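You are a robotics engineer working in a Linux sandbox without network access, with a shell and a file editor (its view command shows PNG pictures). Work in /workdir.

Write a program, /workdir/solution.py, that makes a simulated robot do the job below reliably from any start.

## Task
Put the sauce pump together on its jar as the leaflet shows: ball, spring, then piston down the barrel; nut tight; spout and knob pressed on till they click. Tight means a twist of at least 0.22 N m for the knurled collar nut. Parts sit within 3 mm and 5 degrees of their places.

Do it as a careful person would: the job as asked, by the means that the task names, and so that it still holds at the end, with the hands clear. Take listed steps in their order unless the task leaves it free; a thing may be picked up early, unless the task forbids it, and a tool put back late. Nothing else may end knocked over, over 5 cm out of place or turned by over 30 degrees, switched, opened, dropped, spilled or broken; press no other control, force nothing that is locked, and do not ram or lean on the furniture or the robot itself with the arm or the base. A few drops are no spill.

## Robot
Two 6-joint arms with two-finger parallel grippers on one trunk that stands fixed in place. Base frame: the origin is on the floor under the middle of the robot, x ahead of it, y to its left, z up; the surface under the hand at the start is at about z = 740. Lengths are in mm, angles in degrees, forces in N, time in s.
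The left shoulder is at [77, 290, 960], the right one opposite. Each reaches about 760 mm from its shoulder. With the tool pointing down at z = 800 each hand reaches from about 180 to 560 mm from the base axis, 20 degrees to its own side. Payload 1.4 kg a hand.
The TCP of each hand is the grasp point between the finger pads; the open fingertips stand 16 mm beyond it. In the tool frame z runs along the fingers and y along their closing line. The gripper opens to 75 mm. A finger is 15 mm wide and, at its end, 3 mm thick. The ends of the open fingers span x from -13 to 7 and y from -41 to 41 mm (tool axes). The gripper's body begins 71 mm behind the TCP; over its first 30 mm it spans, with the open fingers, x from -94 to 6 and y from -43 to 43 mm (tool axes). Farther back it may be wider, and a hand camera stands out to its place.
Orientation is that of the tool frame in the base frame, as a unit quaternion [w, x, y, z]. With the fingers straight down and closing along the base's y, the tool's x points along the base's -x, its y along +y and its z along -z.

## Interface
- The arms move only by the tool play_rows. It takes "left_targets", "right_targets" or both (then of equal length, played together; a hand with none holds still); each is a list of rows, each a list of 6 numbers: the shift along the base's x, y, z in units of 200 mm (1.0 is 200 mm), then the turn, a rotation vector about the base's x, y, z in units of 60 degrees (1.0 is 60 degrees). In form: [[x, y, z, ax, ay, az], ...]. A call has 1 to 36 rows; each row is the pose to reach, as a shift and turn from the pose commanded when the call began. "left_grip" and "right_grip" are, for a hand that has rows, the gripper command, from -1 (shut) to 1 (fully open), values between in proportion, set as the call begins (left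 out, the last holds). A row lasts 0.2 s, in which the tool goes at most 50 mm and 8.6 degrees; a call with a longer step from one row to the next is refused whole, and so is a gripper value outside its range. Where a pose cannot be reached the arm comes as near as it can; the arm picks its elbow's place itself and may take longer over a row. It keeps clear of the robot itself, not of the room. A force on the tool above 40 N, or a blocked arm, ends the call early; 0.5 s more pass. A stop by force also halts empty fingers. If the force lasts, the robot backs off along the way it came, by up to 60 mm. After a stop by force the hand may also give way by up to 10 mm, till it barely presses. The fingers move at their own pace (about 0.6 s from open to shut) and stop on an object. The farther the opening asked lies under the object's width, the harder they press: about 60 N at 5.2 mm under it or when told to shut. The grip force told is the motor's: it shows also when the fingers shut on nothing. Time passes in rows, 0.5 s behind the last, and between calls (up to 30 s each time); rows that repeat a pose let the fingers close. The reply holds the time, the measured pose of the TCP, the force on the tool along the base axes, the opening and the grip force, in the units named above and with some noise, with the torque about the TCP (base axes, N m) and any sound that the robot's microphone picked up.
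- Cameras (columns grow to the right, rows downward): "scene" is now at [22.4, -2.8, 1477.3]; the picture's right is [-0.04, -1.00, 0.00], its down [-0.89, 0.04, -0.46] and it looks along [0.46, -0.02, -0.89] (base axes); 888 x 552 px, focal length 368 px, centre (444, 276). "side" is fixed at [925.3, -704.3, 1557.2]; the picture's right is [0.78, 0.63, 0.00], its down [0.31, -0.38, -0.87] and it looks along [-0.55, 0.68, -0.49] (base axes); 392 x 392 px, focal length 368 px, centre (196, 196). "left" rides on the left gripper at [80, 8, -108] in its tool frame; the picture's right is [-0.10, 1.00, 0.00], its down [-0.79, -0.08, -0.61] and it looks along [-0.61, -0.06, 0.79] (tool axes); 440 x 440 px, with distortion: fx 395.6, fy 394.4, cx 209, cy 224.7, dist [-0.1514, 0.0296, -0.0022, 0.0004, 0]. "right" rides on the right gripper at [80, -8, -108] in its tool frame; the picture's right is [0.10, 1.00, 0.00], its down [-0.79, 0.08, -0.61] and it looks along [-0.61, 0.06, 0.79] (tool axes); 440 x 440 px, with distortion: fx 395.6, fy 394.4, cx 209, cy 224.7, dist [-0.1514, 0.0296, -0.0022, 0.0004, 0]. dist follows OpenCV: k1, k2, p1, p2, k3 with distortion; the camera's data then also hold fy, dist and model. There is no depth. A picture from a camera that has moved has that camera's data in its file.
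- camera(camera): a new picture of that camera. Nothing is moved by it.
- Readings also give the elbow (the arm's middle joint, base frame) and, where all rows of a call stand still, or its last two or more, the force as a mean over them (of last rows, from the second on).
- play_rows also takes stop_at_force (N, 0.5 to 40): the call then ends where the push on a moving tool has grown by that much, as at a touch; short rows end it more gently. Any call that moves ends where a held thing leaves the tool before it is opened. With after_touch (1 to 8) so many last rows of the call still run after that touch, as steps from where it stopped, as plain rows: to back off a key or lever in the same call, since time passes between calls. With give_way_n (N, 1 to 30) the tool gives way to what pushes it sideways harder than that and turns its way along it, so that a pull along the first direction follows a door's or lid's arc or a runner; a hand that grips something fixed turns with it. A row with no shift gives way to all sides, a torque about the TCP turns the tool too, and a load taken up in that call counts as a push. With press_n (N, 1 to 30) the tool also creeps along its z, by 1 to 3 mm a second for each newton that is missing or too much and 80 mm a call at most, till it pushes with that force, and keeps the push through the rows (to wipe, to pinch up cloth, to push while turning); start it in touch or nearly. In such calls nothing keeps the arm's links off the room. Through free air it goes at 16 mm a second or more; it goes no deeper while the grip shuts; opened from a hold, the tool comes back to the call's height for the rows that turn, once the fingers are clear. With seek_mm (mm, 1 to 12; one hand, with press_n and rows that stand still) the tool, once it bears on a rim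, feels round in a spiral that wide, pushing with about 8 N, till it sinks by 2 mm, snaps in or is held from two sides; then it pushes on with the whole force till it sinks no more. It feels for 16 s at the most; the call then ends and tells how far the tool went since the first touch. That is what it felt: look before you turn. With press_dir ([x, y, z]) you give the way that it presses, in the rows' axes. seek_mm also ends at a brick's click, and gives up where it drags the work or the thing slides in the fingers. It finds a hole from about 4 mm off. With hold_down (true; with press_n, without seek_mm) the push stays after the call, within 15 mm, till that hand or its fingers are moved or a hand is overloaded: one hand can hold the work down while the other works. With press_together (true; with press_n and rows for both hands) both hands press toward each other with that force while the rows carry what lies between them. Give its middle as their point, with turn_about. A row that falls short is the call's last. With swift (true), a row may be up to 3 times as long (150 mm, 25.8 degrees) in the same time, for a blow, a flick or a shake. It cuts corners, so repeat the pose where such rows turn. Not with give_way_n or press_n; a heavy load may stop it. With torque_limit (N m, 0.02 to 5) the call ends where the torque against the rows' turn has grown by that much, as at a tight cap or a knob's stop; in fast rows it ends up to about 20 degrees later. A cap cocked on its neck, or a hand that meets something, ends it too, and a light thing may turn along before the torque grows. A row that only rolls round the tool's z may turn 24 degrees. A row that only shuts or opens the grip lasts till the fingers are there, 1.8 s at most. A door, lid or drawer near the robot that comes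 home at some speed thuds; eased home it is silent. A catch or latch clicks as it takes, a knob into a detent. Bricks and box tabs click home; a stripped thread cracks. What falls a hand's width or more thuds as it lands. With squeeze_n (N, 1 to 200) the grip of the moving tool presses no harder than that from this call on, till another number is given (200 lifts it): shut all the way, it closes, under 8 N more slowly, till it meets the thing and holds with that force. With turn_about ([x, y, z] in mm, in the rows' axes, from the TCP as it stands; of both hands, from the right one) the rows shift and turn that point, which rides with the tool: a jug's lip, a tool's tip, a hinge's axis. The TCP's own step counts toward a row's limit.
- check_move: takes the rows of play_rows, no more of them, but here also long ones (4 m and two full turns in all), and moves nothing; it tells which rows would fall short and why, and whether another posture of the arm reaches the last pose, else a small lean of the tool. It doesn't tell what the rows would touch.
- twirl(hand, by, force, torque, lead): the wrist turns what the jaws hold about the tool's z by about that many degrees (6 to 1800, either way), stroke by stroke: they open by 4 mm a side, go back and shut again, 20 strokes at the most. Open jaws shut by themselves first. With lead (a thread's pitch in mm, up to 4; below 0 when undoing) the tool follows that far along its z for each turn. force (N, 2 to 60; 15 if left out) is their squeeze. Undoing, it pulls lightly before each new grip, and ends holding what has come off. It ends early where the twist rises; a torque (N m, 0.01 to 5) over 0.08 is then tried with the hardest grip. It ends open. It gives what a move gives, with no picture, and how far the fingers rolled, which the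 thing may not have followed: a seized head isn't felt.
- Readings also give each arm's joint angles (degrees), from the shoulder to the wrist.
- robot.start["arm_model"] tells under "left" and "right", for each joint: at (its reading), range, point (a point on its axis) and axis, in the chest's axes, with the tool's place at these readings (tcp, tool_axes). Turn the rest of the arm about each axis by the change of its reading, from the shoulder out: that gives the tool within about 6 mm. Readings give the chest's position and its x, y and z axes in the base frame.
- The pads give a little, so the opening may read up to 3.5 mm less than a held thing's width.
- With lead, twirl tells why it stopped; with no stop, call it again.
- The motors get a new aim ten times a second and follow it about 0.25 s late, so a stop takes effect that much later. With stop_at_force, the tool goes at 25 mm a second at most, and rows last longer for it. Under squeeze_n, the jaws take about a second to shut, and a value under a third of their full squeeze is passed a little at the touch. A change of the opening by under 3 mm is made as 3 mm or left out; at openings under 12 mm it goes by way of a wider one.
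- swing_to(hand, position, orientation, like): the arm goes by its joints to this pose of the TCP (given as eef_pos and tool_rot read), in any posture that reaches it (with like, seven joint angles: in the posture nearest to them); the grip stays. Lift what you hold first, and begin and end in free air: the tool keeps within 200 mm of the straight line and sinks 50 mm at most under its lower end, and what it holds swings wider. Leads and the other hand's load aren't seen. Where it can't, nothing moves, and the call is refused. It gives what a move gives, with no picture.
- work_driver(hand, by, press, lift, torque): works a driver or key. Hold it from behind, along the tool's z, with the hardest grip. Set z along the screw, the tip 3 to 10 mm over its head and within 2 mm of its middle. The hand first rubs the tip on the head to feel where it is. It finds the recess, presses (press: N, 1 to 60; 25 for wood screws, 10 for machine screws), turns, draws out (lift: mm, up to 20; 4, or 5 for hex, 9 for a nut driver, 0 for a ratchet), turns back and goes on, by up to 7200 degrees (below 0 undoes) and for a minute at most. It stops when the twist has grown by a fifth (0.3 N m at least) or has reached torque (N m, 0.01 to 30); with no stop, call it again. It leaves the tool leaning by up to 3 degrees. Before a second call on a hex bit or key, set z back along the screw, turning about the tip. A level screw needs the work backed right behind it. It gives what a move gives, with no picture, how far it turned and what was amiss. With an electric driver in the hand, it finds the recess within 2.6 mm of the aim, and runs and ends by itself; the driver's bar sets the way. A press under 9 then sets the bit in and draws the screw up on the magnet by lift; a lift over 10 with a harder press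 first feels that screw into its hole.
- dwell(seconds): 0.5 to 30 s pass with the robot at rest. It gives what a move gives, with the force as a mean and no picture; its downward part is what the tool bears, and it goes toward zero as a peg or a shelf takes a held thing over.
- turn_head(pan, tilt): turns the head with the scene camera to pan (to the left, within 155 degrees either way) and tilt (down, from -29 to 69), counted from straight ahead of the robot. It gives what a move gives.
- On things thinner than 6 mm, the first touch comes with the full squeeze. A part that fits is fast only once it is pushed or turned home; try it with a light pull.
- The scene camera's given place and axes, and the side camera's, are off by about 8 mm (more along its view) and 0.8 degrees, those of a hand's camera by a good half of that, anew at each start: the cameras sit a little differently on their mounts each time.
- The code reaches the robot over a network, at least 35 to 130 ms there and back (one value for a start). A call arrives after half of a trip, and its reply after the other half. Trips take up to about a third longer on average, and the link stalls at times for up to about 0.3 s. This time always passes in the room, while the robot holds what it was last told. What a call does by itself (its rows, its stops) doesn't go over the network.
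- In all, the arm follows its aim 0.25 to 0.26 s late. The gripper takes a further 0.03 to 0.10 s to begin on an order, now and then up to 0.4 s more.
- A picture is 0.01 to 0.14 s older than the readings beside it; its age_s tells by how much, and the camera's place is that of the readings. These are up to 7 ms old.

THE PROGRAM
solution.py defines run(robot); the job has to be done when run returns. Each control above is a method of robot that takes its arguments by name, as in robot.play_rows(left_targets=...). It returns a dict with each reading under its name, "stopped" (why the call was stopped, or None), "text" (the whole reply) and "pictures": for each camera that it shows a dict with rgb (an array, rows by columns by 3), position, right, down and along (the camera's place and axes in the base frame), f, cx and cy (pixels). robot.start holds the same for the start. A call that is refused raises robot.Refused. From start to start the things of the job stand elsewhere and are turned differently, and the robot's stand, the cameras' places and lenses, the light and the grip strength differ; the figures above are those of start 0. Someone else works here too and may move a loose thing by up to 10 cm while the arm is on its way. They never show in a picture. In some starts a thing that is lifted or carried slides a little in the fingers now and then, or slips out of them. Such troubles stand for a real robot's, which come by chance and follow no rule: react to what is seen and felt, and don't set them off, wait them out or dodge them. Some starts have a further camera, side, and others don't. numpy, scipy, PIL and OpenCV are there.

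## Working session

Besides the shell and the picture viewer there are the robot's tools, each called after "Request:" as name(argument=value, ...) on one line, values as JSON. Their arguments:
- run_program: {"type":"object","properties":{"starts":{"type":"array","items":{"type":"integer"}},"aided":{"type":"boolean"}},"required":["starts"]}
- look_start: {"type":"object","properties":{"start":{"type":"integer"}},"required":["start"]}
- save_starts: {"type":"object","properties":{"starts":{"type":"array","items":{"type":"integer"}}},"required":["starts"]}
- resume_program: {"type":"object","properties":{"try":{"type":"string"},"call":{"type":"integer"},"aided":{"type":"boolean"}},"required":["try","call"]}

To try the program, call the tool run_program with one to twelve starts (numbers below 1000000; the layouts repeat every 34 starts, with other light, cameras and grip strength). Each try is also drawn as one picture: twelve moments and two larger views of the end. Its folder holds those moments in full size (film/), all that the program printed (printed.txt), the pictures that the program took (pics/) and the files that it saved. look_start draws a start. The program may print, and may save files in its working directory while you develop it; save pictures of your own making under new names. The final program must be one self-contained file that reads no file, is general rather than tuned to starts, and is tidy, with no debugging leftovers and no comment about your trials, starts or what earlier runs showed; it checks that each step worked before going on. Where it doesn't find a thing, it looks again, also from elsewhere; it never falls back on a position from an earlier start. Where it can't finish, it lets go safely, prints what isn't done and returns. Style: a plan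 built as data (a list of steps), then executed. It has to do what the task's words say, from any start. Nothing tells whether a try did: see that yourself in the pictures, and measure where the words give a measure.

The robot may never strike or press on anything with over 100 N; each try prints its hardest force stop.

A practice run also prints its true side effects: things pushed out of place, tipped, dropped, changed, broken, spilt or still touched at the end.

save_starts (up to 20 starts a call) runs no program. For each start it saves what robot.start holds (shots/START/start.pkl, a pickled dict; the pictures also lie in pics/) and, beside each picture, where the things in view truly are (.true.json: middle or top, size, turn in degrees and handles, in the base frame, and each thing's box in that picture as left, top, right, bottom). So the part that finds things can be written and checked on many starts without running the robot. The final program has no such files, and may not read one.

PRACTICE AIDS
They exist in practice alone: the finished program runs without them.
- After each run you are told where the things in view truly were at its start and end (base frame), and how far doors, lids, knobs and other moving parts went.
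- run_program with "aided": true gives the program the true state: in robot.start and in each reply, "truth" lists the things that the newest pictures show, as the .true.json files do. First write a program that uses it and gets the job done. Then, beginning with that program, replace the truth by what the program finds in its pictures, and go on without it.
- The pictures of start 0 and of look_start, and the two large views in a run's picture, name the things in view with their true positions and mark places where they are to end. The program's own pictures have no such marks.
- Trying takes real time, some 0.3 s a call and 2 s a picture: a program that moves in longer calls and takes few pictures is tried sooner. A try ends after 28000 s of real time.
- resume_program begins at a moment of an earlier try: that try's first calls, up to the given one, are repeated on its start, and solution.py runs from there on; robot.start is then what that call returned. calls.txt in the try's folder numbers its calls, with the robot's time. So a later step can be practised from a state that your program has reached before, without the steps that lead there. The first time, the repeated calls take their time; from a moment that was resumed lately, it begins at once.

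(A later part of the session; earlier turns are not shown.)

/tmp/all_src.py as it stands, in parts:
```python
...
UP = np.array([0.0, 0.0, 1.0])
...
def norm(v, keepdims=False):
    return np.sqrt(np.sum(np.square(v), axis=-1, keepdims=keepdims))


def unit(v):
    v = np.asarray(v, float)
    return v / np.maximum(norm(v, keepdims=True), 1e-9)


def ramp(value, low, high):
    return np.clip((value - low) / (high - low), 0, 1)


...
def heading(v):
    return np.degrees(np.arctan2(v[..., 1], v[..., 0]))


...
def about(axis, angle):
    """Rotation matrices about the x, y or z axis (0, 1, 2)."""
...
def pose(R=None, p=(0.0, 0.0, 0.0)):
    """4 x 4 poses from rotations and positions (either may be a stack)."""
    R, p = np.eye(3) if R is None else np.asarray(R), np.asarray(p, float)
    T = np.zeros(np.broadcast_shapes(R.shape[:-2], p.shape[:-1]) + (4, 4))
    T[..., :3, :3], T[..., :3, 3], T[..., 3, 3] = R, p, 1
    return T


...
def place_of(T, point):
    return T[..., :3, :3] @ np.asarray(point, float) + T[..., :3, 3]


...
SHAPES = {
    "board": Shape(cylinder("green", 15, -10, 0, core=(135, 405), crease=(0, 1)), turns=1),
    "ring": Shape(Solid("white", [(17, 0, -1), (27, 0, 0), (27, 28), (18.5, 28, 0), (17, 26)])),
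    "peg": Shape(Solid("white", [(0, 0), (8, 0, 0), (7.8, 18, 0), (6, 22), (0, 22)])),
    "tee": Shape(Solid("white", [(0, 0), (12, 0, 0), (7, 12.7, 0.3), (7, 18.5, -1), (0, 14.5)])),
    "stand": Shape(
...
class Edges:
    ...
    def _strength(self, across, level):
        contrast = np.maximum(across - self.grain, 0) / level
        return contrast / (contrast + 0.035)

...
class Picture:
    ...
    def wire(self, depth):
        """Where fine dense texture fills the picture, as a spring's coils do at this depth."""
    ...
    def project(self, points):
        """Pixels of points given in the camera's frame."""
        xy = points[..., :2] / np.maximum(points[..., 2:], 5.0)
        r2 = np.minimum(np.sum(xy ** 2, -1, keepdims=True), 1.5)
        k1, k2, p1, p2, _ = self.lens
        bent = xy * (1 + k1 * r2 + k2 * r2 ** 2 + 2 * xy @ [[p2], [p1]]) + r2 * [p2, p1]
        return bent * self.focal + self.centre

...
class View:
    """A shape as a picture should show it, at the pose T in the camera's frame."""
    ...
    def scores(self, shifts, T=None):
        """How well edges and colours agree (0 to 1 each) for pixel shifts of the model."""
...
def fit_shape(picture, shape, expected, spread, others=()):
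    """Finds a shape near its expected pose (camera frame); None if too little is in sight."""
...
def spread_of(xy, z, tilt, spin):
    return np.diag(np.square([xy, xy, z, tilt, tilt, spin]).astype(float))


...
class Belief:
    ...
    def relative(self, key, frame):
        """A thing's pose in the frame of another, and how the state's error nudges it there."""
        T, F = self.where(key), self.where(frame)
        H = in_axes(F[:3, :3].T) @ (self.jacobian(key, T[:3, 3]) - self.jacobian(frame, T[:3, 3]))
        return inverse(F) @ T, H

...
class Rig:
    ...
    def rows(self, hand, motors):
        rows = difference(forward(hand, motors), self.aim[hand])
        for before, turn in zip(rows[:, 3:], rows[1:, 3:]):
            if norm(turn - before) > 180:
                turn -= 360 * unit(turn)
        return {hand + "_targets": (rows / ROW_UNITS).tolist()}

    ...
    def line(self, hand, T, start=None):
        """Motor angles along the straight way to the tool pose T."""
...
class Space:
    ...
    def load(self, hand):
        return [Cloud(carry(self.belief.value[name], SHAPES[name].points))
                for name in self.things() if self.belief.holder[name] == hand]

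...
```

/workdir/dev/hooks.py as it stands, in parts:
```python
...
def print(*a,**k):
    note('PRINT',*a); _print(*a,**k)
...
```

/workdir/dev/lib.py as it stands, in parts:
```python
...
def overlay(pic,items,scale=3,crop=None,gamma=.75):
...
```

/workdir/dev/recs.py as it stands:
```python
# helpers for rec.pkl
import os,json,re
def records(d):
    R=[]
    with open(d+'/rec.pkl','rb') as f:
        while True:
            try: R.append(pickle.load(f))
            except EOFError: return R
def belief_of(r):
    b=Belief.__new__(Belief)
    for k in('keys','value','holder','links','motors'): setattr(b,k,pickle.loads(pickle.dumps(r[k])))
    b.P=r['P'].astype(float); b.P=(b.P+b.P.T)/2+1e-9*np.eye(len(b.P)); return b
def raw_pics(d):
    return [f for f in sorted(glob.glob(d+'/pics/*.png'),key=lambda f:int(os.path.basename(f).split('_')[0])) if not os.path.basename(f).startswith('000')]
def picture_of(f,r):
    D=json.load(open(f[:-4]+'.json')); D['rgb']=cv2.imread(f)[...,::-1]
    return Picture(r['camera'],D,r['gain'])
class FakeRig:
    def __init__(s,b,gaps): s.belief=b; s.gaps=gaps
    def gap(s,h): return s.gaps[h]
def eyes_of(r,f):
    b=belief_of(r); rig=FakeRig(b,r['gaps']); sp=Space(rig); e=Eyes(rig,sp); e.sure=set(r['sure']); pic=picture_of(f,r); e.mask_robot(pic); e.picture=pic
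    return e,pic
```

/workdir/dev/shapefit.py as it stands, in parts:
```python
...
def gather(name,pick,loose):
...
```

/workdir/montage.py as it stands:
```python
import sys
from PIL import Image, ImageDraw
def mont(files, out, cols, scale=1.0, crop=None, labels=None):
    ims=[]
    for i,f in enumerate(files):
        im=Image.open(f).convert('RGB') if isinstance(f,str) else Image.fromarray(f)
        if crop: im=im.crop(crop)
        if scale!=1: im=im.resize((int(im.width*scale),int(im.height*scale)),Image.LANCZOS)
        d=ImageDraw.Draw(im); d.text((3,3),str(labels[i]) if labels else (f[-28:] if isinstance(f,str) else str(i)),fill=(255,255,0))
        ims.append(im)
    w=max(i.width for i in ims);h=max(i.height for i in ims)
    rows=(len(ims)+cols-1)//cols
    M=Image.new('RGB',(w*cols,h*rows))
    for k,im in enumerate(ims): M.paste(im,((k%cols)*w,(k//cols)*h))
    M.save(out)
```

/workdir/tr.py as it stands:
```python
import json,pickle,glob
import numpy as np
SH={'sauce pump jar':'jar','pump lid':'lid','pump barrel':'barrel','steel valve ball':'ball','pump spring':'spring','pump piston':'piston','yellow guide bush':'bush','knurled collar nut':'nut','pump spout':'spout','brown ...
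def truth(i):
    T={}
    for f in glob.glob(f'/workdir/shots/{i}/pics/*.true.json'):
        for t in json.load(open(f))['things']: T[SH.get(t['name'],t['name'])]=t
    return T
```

View /workdir/v/a.png

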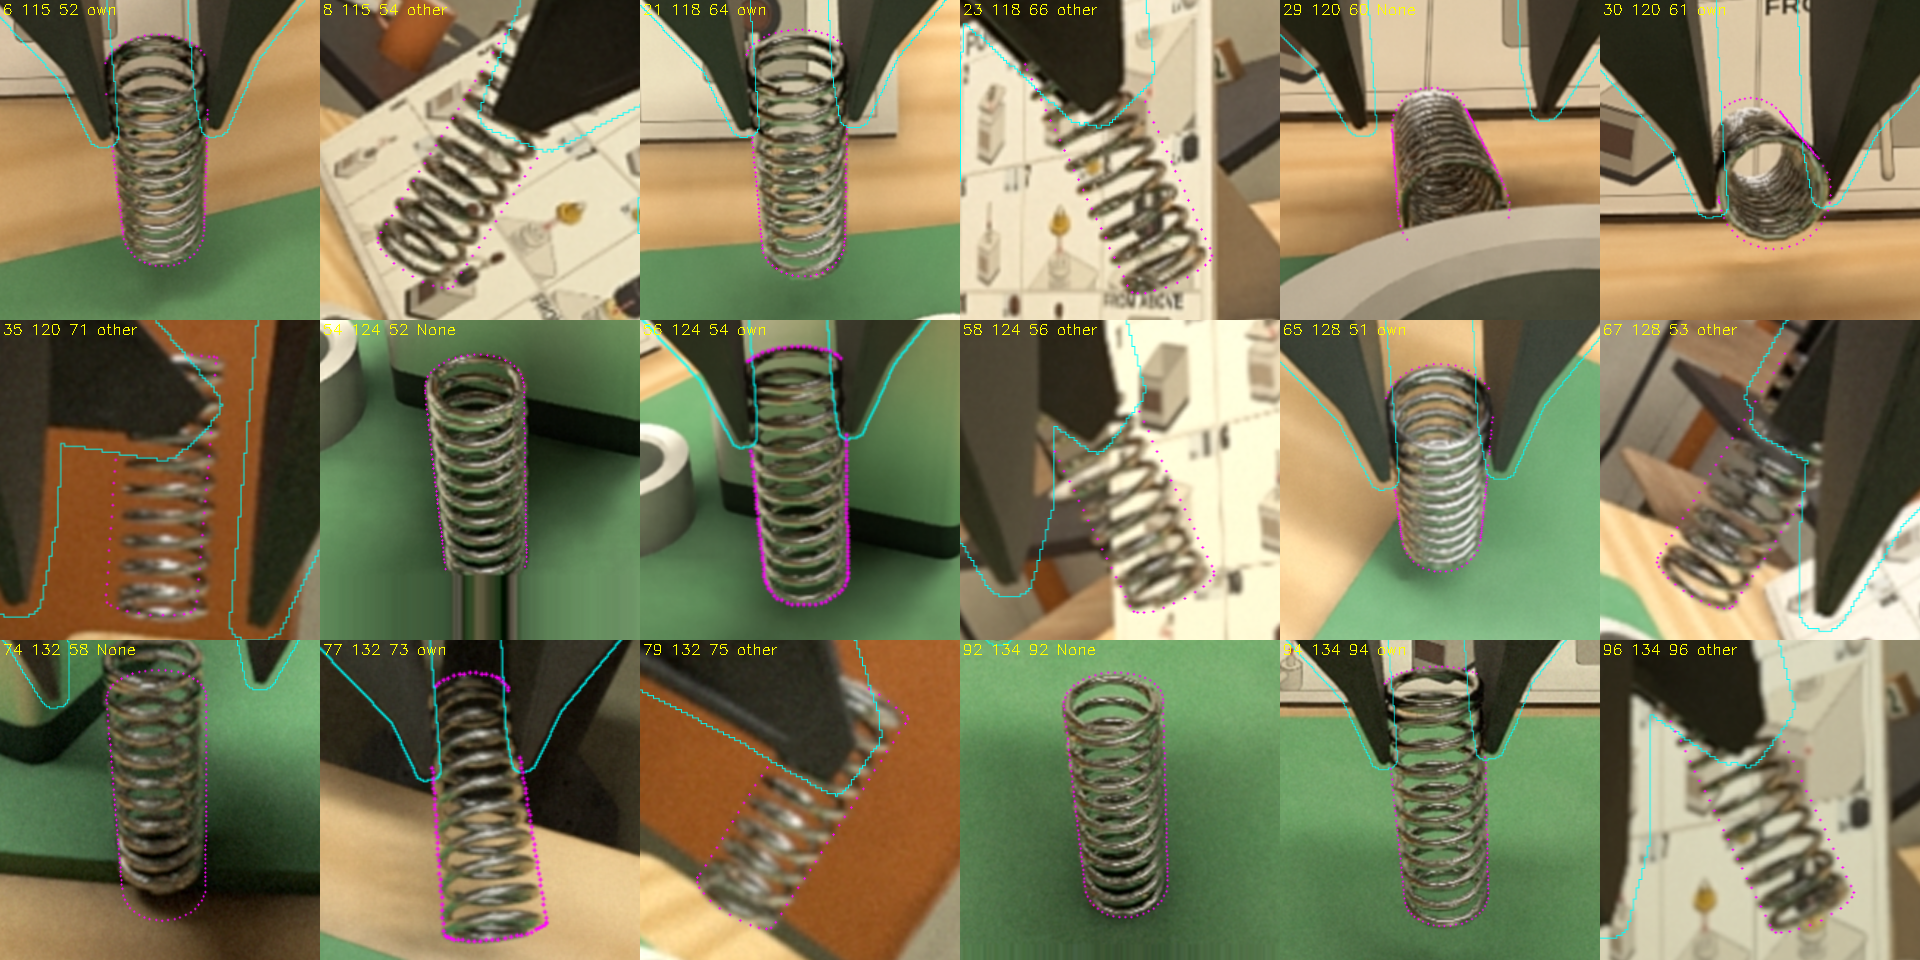

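```bash
cd /workdir && cat > dev/slides.py <<'EOF'
import sys,re,glob,numpy as np
for d in sum([sorted(glob.glob(f'/workdir/runs/{a}*/log.txt')) for a in sys.argv[1:]],[]):
    last=np.zeros(6); part=None; loads=[]
    for l in open(d):
        w=l.split()
        if len(w)>3 and w[1]=='==': part=w[2]
        if 'at grasp' in l: last=np.zeros(6)
        if len(w)>3 and w[1]=='load': loads.append(' '.join(w[2:]))
        if 'in hand' in l:
            v=np.array(l[l.index('hand [')+6:l.rindex(']')].split(),float)
            if np.linalg.norm((v-last)[:3])>2.2 or np.linalg.norm((v-last)[3:])>3.5: print(d.split('/')[-2],w[0],part,np.round(v-last,1),loads)
            last=v; loads=[]
        if 'left the tool' in l and 'REPLY' in l or 'slipped' in l: print(d.split('/')[-2],part,l[:150].strip())
EOF
python3 dev/slides.py 022 023 025 026; grep -A22 "left the tool" runs/026_start120/log.txt | cut -c1-200 | head -40
```

```text
022_start12 strokes [441] REPLY play_rows stopped in row 4 (right hand): the held thing left the tool; the commanded pose is now the measured one stopped in row 4 (right
022_start12 strokes [455] REPLY play_rows stopped in row 8 (right hand): the held thing left the tool; the commanded pose is now the measured one stopped in row 8 (right
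022_start12 strokes [471] REPLY play_rows stopped in row 3 (right hand): the held thing left the tool; the commanded pose is now the measured one stopped in row 3 (right
022_start12 strokes [484] REPLY play_rows stopped in row 9 (right hand): the held thing left the tool; the commanded pose is now the measured one stopped in row 9 (right
022_start12 strokes [500] REPLY play_rows stopped in row 3 (right hand): the held thing left the tool; the commanded pose is now the measured one stopped in row 3 (right
022_start12 strokes [515] REPLY play_rows stopped in row 5 (right hand): the held thing left the tool; the commanded pose is now the measured one stopped in row 5 (right
022_start12 strokes [528] REPLY play_rows stopped in row 9 (right hand): the held thing left the tool; the commanded pose is now the measured one stopped in row 9 (right
022_start2 strokes [353] REPLY play_rows stopped in row 6 (left hand): the held thing left the tool; the commanded pose is now the measured one stopped in row 6 (left ha
022_start2 strokes [367] REPLY play_rows stopped in row 7 (left hand): the held thing left the tool; the commanded pose is now the measured one stopped in row 7 (left ha
022_start2 strokes [379] REPLY play_rows stopped in row 5 (left hand): the held thing left the tool; the commanded pose is now the measured one stopped in row 5 (left ha
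022_start2 strokes [395] REPLY play_rows stopped in row 5 (left hand): the held thing left the tool; the commanded pose is now the measured one stopped in row 5 (left ha
022_start2 strokes [408] REPLY play_rows stopped in row 6 (left hand): the held thing left the tool; the commanded pose is now the measured one stopped in row 6 (left ha
022_start2 strokes [420] REPLY play_rows stopped in row 6 (left hand): the held thing left the tool; the commanded pose is now the measured one stopped in row 6 (left ha
022_start2 strokes [434] REPLY play_rows stopped in row 6 (left hand): the held thing left the tool; the commanded pose is now the measured one stopped in row 6 (left ha
022_start4 strokes [392] REPLY play_rows stopped in row 5 (left hand): the held thing left the tool; the commanded pose is now the measured one stopped in row 5 (left ha
022_start4 strokes [406] REPLY play_rows stopped in row 5 (left hand): the held thing left the tool; the commanded pose is now the measured one stopped in row 5 (left ha
022_start4 strokes [421] REPLY play_rows stopped in row 5 (left hand): the held thing left the tool; the commanded pose is now the measured one stopped in row 5 (left ha
022_start4 strokes [435] REPLY play_rows stopped in row 7 (left hand): the held thing left the tool; the commanded pose is now the measured one stopped in row 7 (left ha
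022_start4 strokes [450] REPLY play_rows stopped in row 5 (left hand): the held thing left the tool; the commanded pose is now the measured one stopped in row 5 (left ha
022_start4 [475] spout [-1.3  0.1  2.6 -1.1 -1.4 -0.7] []
022_start4 [482] spout [ 2.7 -0.2 -2.   0.4  1.4  0.6] []
023_start2 [378] spout [-2.6  0.8 -0.2 -0.7 -3.1  1.8] []
023_start2 [385] spout [-2.5 -0.2  5.4  0.8  4.2 -1.3] []
023_start2 [392] spout [-1.7  0.4  2.5 -0.1  0.2 -0.1] []
025_start11 [292] nut [ 2.9 -0.   2.3 -0.4 -0.   0.1] ['right 0.9 0.9']
025_start11 [431] spout [ 1.9  0.2 -3.   3.5  0.9 10.5] ['right 0.81 0.81', 'left 0.67 0.87']
025_start11 [438] spout [-0.5 -0.6  0.3 -1.2 -1.5 -5.5] ['right 0.52 0.54', 'left 0.88 0.88']
025_start11 [445] spout [-1.7  0.4  2.5 -2.6 -0.2 -4.9] ['right 0.53 0.84', 'left 0.66 0.7']
025_start33 [228] piston [-3.  -0.1 -1.6 -0.1  1.6 -0.1] ['right 0.89 0.9']
025_start7 [70] lid [ 0.5  0.   5.2 -0.2 -0.4  2.8] ['left 0.89 0.89', 'right 0.69 0.86']
025_start7 [449] spout [-2.  -0.4  0.7 -2.2 -1.4 -3.9] ['right 0.62 0.71']
026_start118 [384] nut [-2.3 -0.  -1.   0.1 -0.3  0.2] ['left 0.9 0.9']
026_start118 [528] spout [-0.9  0.3 -0.8 -0.  -4.4  1.6] ['left 0.78 0.8']
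026_start118 [544] spout [ 1.5 -0.2 -2.8 -0.5  3.8 -1.7] ['left 0.76 0.76', 'right 0.69 0.83']
026_start120 [217] spring [ 2.7 -0.2  2.  -0.1  0.9 -0.7] ['left 0.64 0.61']
026_start120 spring [219] REPLY play_rows stopped in row 1 (left hand): the held thing left the tool; the commanded pose is now the measured one stopped in row 1 (left ha
026_start120 [310] piston [ 2.9 -0.1  1.4 -0.3  0.4 -0.2] ['right 0.83 0.46']
026_start120 [426] nut [ 2.9 -0.1  2.5 -0.4  0.   0.2] ['right 0.87 0.87']
026_start124 [574] knob [-0.2  0.  -0.1  0.1 -5.1  0. ] ['right 0.78 0.79', 'left 0.81 0.83']
026_start128 [434] spout [-2.7  0.1  0.6  0.2 -2.7  0.9] ['right 0.76 0.77', 'left 0.83 0.73']
026_start132 [295] spring [ 0.1  0.1  2.6  0.  -3.4  0.1] ['left 0.69 0.69', 'right 0.28 0.28']
026_start132 [460] bush [ 3.3 -0.1  1.3  0.2  1.1 -0. ] ['left 0.83 0.83']
026_start132 [636] spout [-2.6 -0.1 -0.7 -0.3  2.1 -0.3] ['right 0.73 0.78']
026_start132 [684] spout [  4.6   0.6 -11.5  -8.7   2.7 -11.3] ['left 0.65 0.68', 'right 0.47 0.75']
026_start132 [707] spout [-1.  -0.4  2.9 16.4 -8.7 18.6] ['left 0.42 0.7', 'right 0.73 0.82']
026_start132 [758] knob [ 1.7  0.2  1.6  0.   0.5 -0. ] ['left 0.8 0.81']
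[219] REPLY play_rows stopped in row 1 (left hand): the held thing left the tool; the commanded pose is now the measured one stopped in row 1 (left hand): the held thing left the tool; the commanded p
[219] PRINT put the spring down the barrel: the right arm was stopped: stopped in row 1 (left hand): the held thing left the tool; the commanded pose is now the measured one
[225] pic 62 scene jar 0.90/1 lid 0.89/2 board 0.92/0 nut 0.89/1 ring 0.82/1 barrel 0.88/1 bush 0.86/1 knob 0.88/0 tee 0.89/0 peg 0.89/0 leaflet 0.90/0
[231] pic 63 scene jar 0.89/1 lid 0.90/1 board 0.94/0 nut 0.89/0 ring 0.91/0 barrel 0.89/3 bush 0.86/1 spout 0.88/0 piston 0.89/2 knob 0.88/0 tee 0.88/0 peg 0.89/0 leaflet 0.92/0
[232] pic 64 scene jar 0.89/1 lid 0.90/0 board 0.94/0 nut 0.89/1 ring 0.91/0 barrel 0.89/3 bush 0.86/1 spout 0.88/0 piston 0.88/2 knob 0.88/0 tee 0.88/0 peg 0.89/0 leaflet 0.92/0
[232] find spring 4 0.83: 0.84/0.98/1.00
[232] pic 64 scene spring 0.84/2
[236] pic 65 left board 0.85/1 piston 0.72/3
[236] pic 65 left !spring 0.26/13
[236] find spring 4 0.87: 0.90/0.96/1.00
[236] pic 65 left spring 0.90/1
[240] pic 66 left board 0.86/1 ring 0.91/0
[240] pic 66 left spring 0.86/15
[240] sure spring [669.7  81.9 751.4] 89.83
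[240] == spring left 4.12 lean 46.0 w 23 to barrel
[244] pic 67 left spring 0.57/3
[246] pic 68 left ring 0.90/2 !spring 0.47/3
[246] pic 68 left spring 0.49/3
[250] at grasp spring [-0.  -0.1 -0.5 -0.   0.3 -0.2]
[251] gap 22.5 14.8
[253] pic 69 left ring 0.93/2
[253] load left 0.4 0.51
[253] pic 69 left !spring 0.40/4
[253] in hand [-0.1  0.  -0.2  0.1 -0.4 -0.1] 22.5
```

```bash
cd /workdir && cat > /tmp/t.py <<'EOF'
exec(open('/workdir/dev/lib.py').read()); exec(open('/workdir/dev/recs.py').read())
S=pickle.load(open('/tmp/set_spring.pkl','rb')); ims=[]
for k in (92,94,35,77):
    d,i,f=S[k][:3]; r=records(d)[i]; e,pic=eyes_of(r,f); b=e.belief
    T=b.relative('spring',pic.camera)[0]; c=place_of(T,SHAPES['spring'].middle); rad=38*pic.focal[0]/c[2]
    pic.clear[:]=1e4
    ims.append(cv2.resize(overlay(pic,[],scale=max(1,int(round(450/rad))),crop=(pic.project(c),rad),gamma=.7),(900,900),interpolation=cv2.INTER_CUBIC)[:,220:680])
cv2.imwrite('v/a.png',np.hstack(ims)[...,::-1])
EOF
python3 /tmp/t.py
```

```text
(no output)
```

View /workdir/v/a.png

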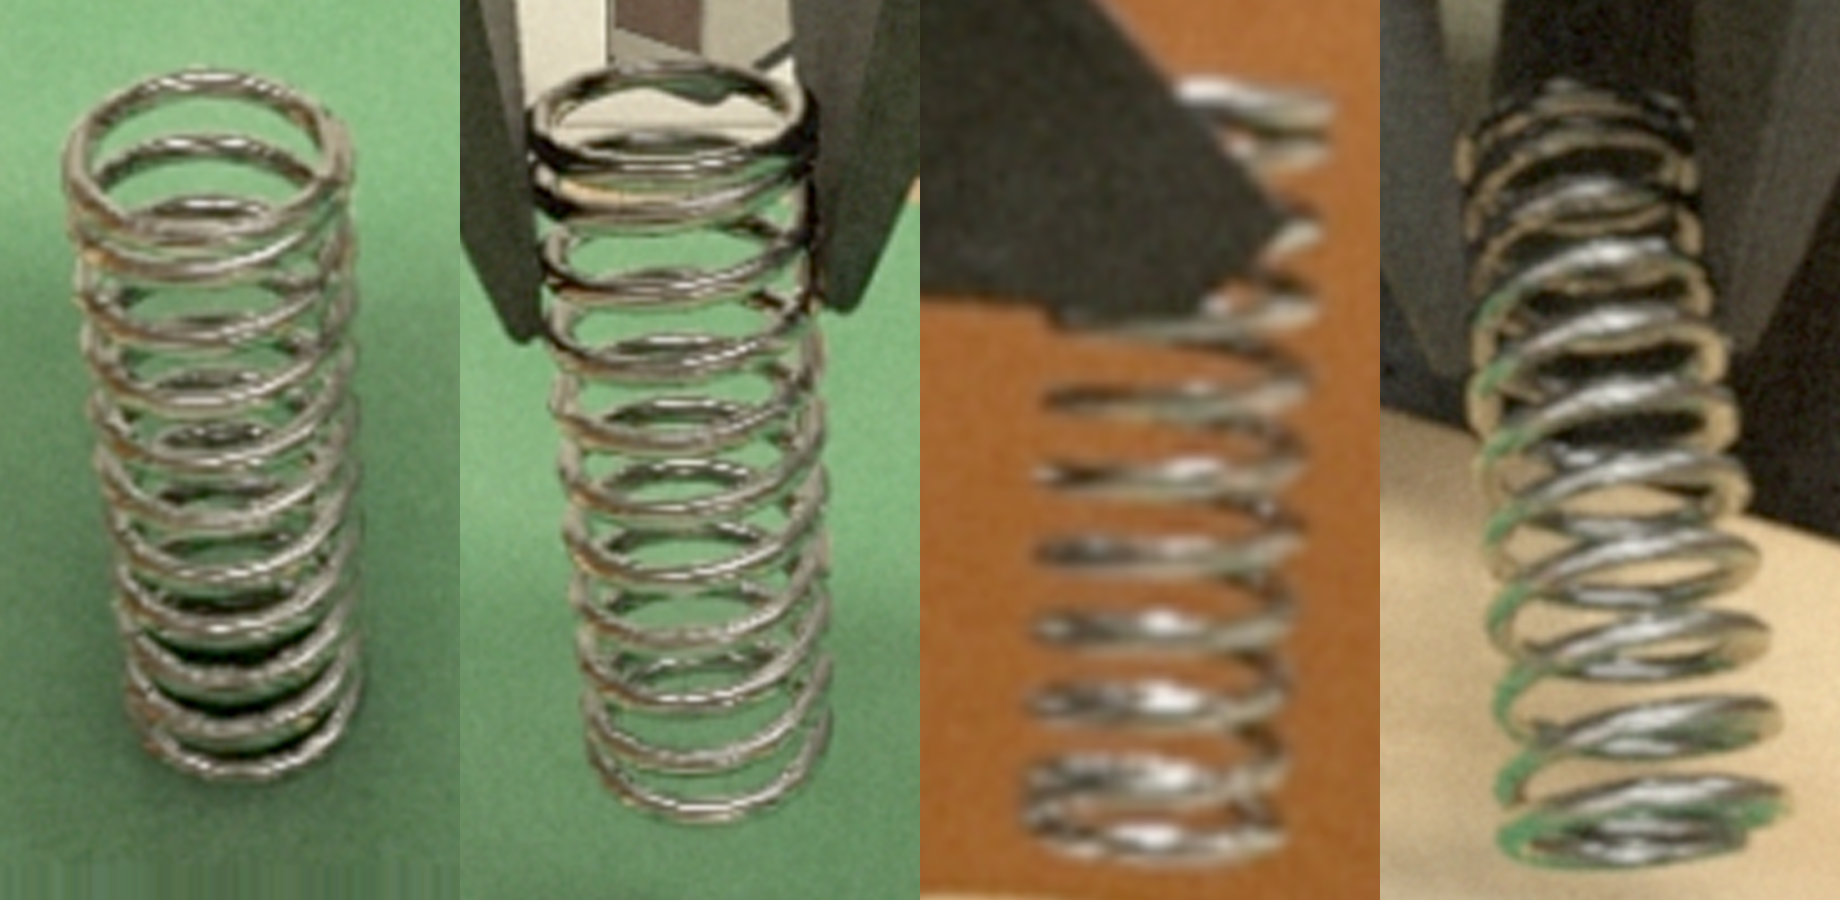

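```bash
cd /workdir && cat > dev/coil.py <<'EOF'
exec(open('/workdir/dev/shapefit.py').read())
class Coil:
    colour, size, width, spacing, middle = "steel", 34.0, 23.0, 3.0, 32 * UP
    def __init__(self,R=10.4,rho=1.1,N=11.,c=1.,e=2.2,H=64.,far=.3):
        turns = np.arange(0, N, 1 / 20); self.rho=rho; self.far=far
        z = np.interp(turns, [0, c, N - c, N], [rho, rho + c * e, H - rho - c * e, H - rho])
        self.solids, self.normals = (self,), about(2, 360 * turns)[:, :, 0]
        self.points = R * self.normals + np.outer(z, UP)
        self.along = unit(np.gradient(self.points, axis=0))
        self.colours = np.array([self.colour] * len(self.points))
    def outline(self, eye, spacing):
        to_eye = unit(eye - self.points)
        out = np.cross(self.along, to_eye)
        weight = norm(out) * (self.far + (1-self.far) * ramp(np.sum(self.normals * to_eye, -1), -0.3, 0))
        return np.vstack([np.c_[self.points + side * self.rho * unit(out), self.along, side * out, weight, 0 * weight + 1] for side in (-1, 1)])
    def hides(self, points, eye): return np.zeros(len(points), bool)
def fit_coil(pic,coil,E,spread,others,n=8):
    spin=np.r_[0,0,0,E[:3,2]]*15; best=None; al=[]
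    for a in np.arange(n)*360/n:
        X=E@pose(about(2,a)); f=fit_shape(pic,coil,X,spread+np.outer(spin,spin),others)
        if f:
            f.edge=View(pic,coil,f.T,others).scores([[0,0]])[0][0]; f.a=a; f.X=X; al.append(f)
    return sorted(al,key=lambda f:-(f.matched+f.edge-.006*f.surprise))
EOF
cat > /tmp/t.py <<'EOF'
exec(open('/workdir/dev/coil.py').read())
S=pickle.load(open('/tmp/set_spring.pkl','rb')); ks=(92,94,35,77,54,6)
items=gather('spring',lambda o:any(o[:2]==S[k][:2] for k in ks),spread_of(.8,1,.7,0))
for kw in (dict(),dict(N=10.5),dict(N=10),dict(N=11.5),dict(N=10.5,c=.75),dict(N=11,e=1),dict(N=10,c=.5,e=1),dict(N=11,e=0)):
    coil=Coil(**kw); t=time.time(); F=[fit_coil(I['pic'],coil,I['E'],I['spread'],I['others']) for I in items]
    print(kw,' | '.join('%.2f %.2f (%.2f)'%(f[0].matched,f[0].edge,f[-1].matched) for f in F),'sum %.2f'%sum(f[0].matched+f[0].edge for f in F),round(time.time()-t))
    if not kw: keep=(coil,F)
coil,F=keep; ims=[]
for I,f in zip(items,F):
    pic,T=I['pic'],f[0].T; v=View(pic,coil,T,I['others']); v.rows=v.rows[v.rows[:,9]>.5]; c=place_of(T,coil.middle); rad=38*pic.focal[0]/c[2]
    ims.append(cv2.resize(overlay(pic,[(v,(255,0,255))],scale=max(1,int(round(350/rad))),crop=(pic.project(c),rad),gamma=.7),(700,700),interpolation=cv2.INTER_CUBIC)[:,190:510])
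cv2.imwrite('v/a.png',np.hstack(ims)[...,::-1])
EOF
python3 /tmp/t.py
```

```text
{} 0.83 0.53 (0.79) | 0.85 0.56 (0.82) | 0.82 0.65 (0.79) | 0.80 0.63 (0.75) | 0.82 0.57 (0.79) | 0.82 0.57 (0.79) sum 8.46 5
{'N': 10.5} 0.81 0.56 (0.79) | 0.81 0.54 (0.77) | 0.81 0.65 (0.78) | 0.82 0.63 (0.76) | 0.83 0.58 (0.79) | 0.84 0.58 (0.80) sum 8.45 5
{'N': 10} 0.81 0.55 (0.77) | 0.78 0.49 (0.74) | 0.80 0.62 (0.79) | 0.77 0.59 (0.78) | 0.80 0.57 (0.79) | 0.81 0.57 (0.78) sum 8.15 5
{'N': 11.5} 0.79 0.55 (0.78) | 0.80 0.54 (0.77) | 0.78 0.62 (0.81) | 0.76 0.60 (0.73) | 0.80 0.56 (0.78) | 0.77 0.55 (0.76) sum 8.11 3
{'N': 10.5, 'c': 0.75} 0.81 0.55 (0.78) | 0.83 0.55 (0.80) | 0.81 0.65 (0.79) | 0.80 0.63 (0.77) | 0.83 0.58 (0.82) | 0.83 0.57 (0.81) sum 8.44 3
{'N': 11, 'e': 1} 0.82 0.55 (0.78) | 0.83 0.55 (0.81) | 0.82 0.64 (0.81) | 0.81 0.63 (0.76) | 0.83 0.57 (0.80) | 0.82 0.57 (0.80) sum 8.46 4
{'N': 10, 'c': 0.5, 'e': 1} 0.81 0.55 (0.80) | 0.80 0.55 (0.81) | 0.82 0.65 (0.80) | 0.82 0.64 (0.75) | 0.82 0.58 (0.79) | 0.81 0.58 (0.79) sum 8.43 3
{'N': 11, 'e': 0} 0.78 0.56 (0.79) | 0.81 0.55 (0.76) | 0.82 0.65 (0.75) | 0.82 0.65 (0.76) | 0.81 0.57 (0.80) | 0.82 0.58 (0.78) sum 8.43 3
```

View /workdir/v/a.png

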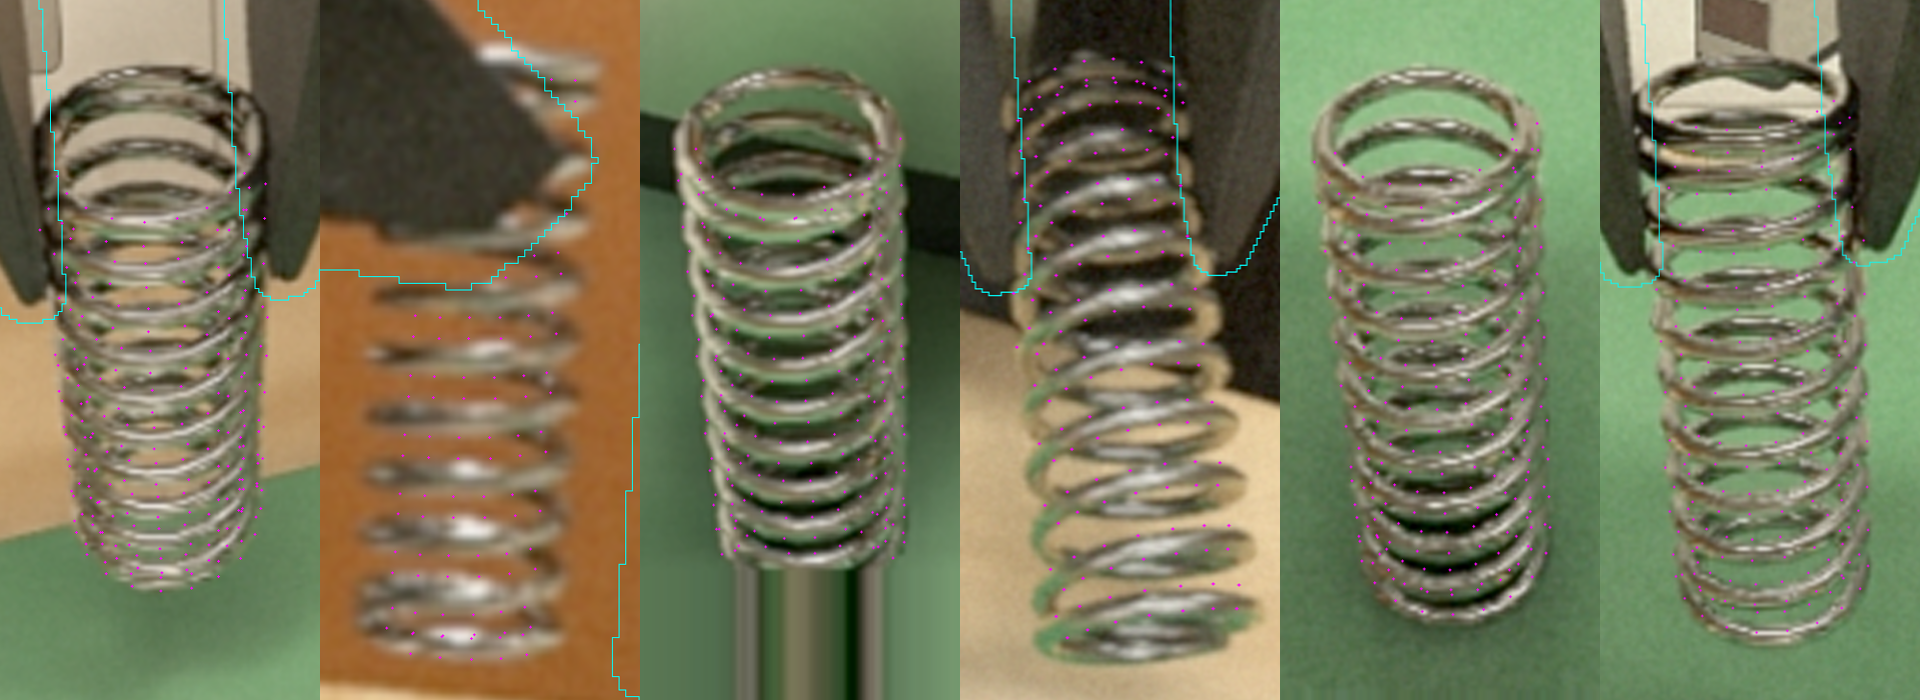

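```bash
cd /workdir && cat > /tmp/t.py <<'EOF'
exec(open('/workdir/dev/coil.py').read())
S=pickle.load(open('/tmp/set_spring.pkl','rb')); ks=(6,8,21,23,54,56,67,74,77,79)
items=gather('spring',lambda o:any(o[:2]==S[k][:2] for k in ks),spread_of(.8,1,.7,0)); pickle.dump([{**I,'others':[]} for I in items],open('/tmp/items.pkl','wb'))
EOF
python3 /tmp/t.py; cat > /tmp/t.py <<'EOF'
exec(open('/workdir/dev/coil.py').read())
items=pickle.load(open('/tmp/items.pkl','rb')); rows=[[],[],[]]
def coils(pic,T):
    c=place_of(T,32*UP); a=pic.project(c+T[:3,2])-pic.project(c); k=pic.focal[0]/c[2]; d=unit(a)
    e=pic.edges; along=norm(e.gx*d[0]+e.gy*d[1]); across=norm(e.gy*d[0]-e.gx*d[1])
    s=e._strength(along-.3*across,e.level).astype(np.float32)
    n=int(6.5*max(norm(a),.6*k)/2+1); K=np.zeros((2*n+1,)*2,np.uint8); cv2.line(K,tuple(np.rint(n-n*d).astype(int).tolist()),tuple(np.rint(n+n*d).astype(int).tolist()),1)
    m=cv2.morphologyEx(s,cv2.MORPH_CLOSE,K)
    n*=3; K=np.zeros((2*n+1,)*2,np.uint8); cv2.line(K,tuple(np.rint(n-n*d).astype(int).tolist()),tuple(np.rint(n+n*d).astype(int).tolist()),1)
    return cv2.morphologyEx(m,cv2.MORPH_OPEN,K)
for I in items:
    pic,T=I['pic'],I['E']; c=place_of(T,32*UP); rad=42*pic.focal[0]/c[2]; a=pic.project(c+T[:3,2])-pic.project(c); uv=pic.project(c)
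    M=cv2.getRotationMatrix2D(tuple(uv.tolist()),float(heading(a)+90),200/rad); M[:,2]+=np.array([95,200])-uv
    for r,im in zip(rows,((255*(pic.rgb/255)**.7),np.dstack([255*pic.wire(c[2])[0]]*3),np.dstack([255*coils(pic,T)]*3))):
        r.append(cv2.warpAffine(im.astype(np.uint8),M,(190,400)))
cv2.imwrite('v/a.png',np.vstack([np.hstack(r) for r in rows])[...,::-1])
EOF
python3 /tmp/t.py
```

```text
(no output)
```

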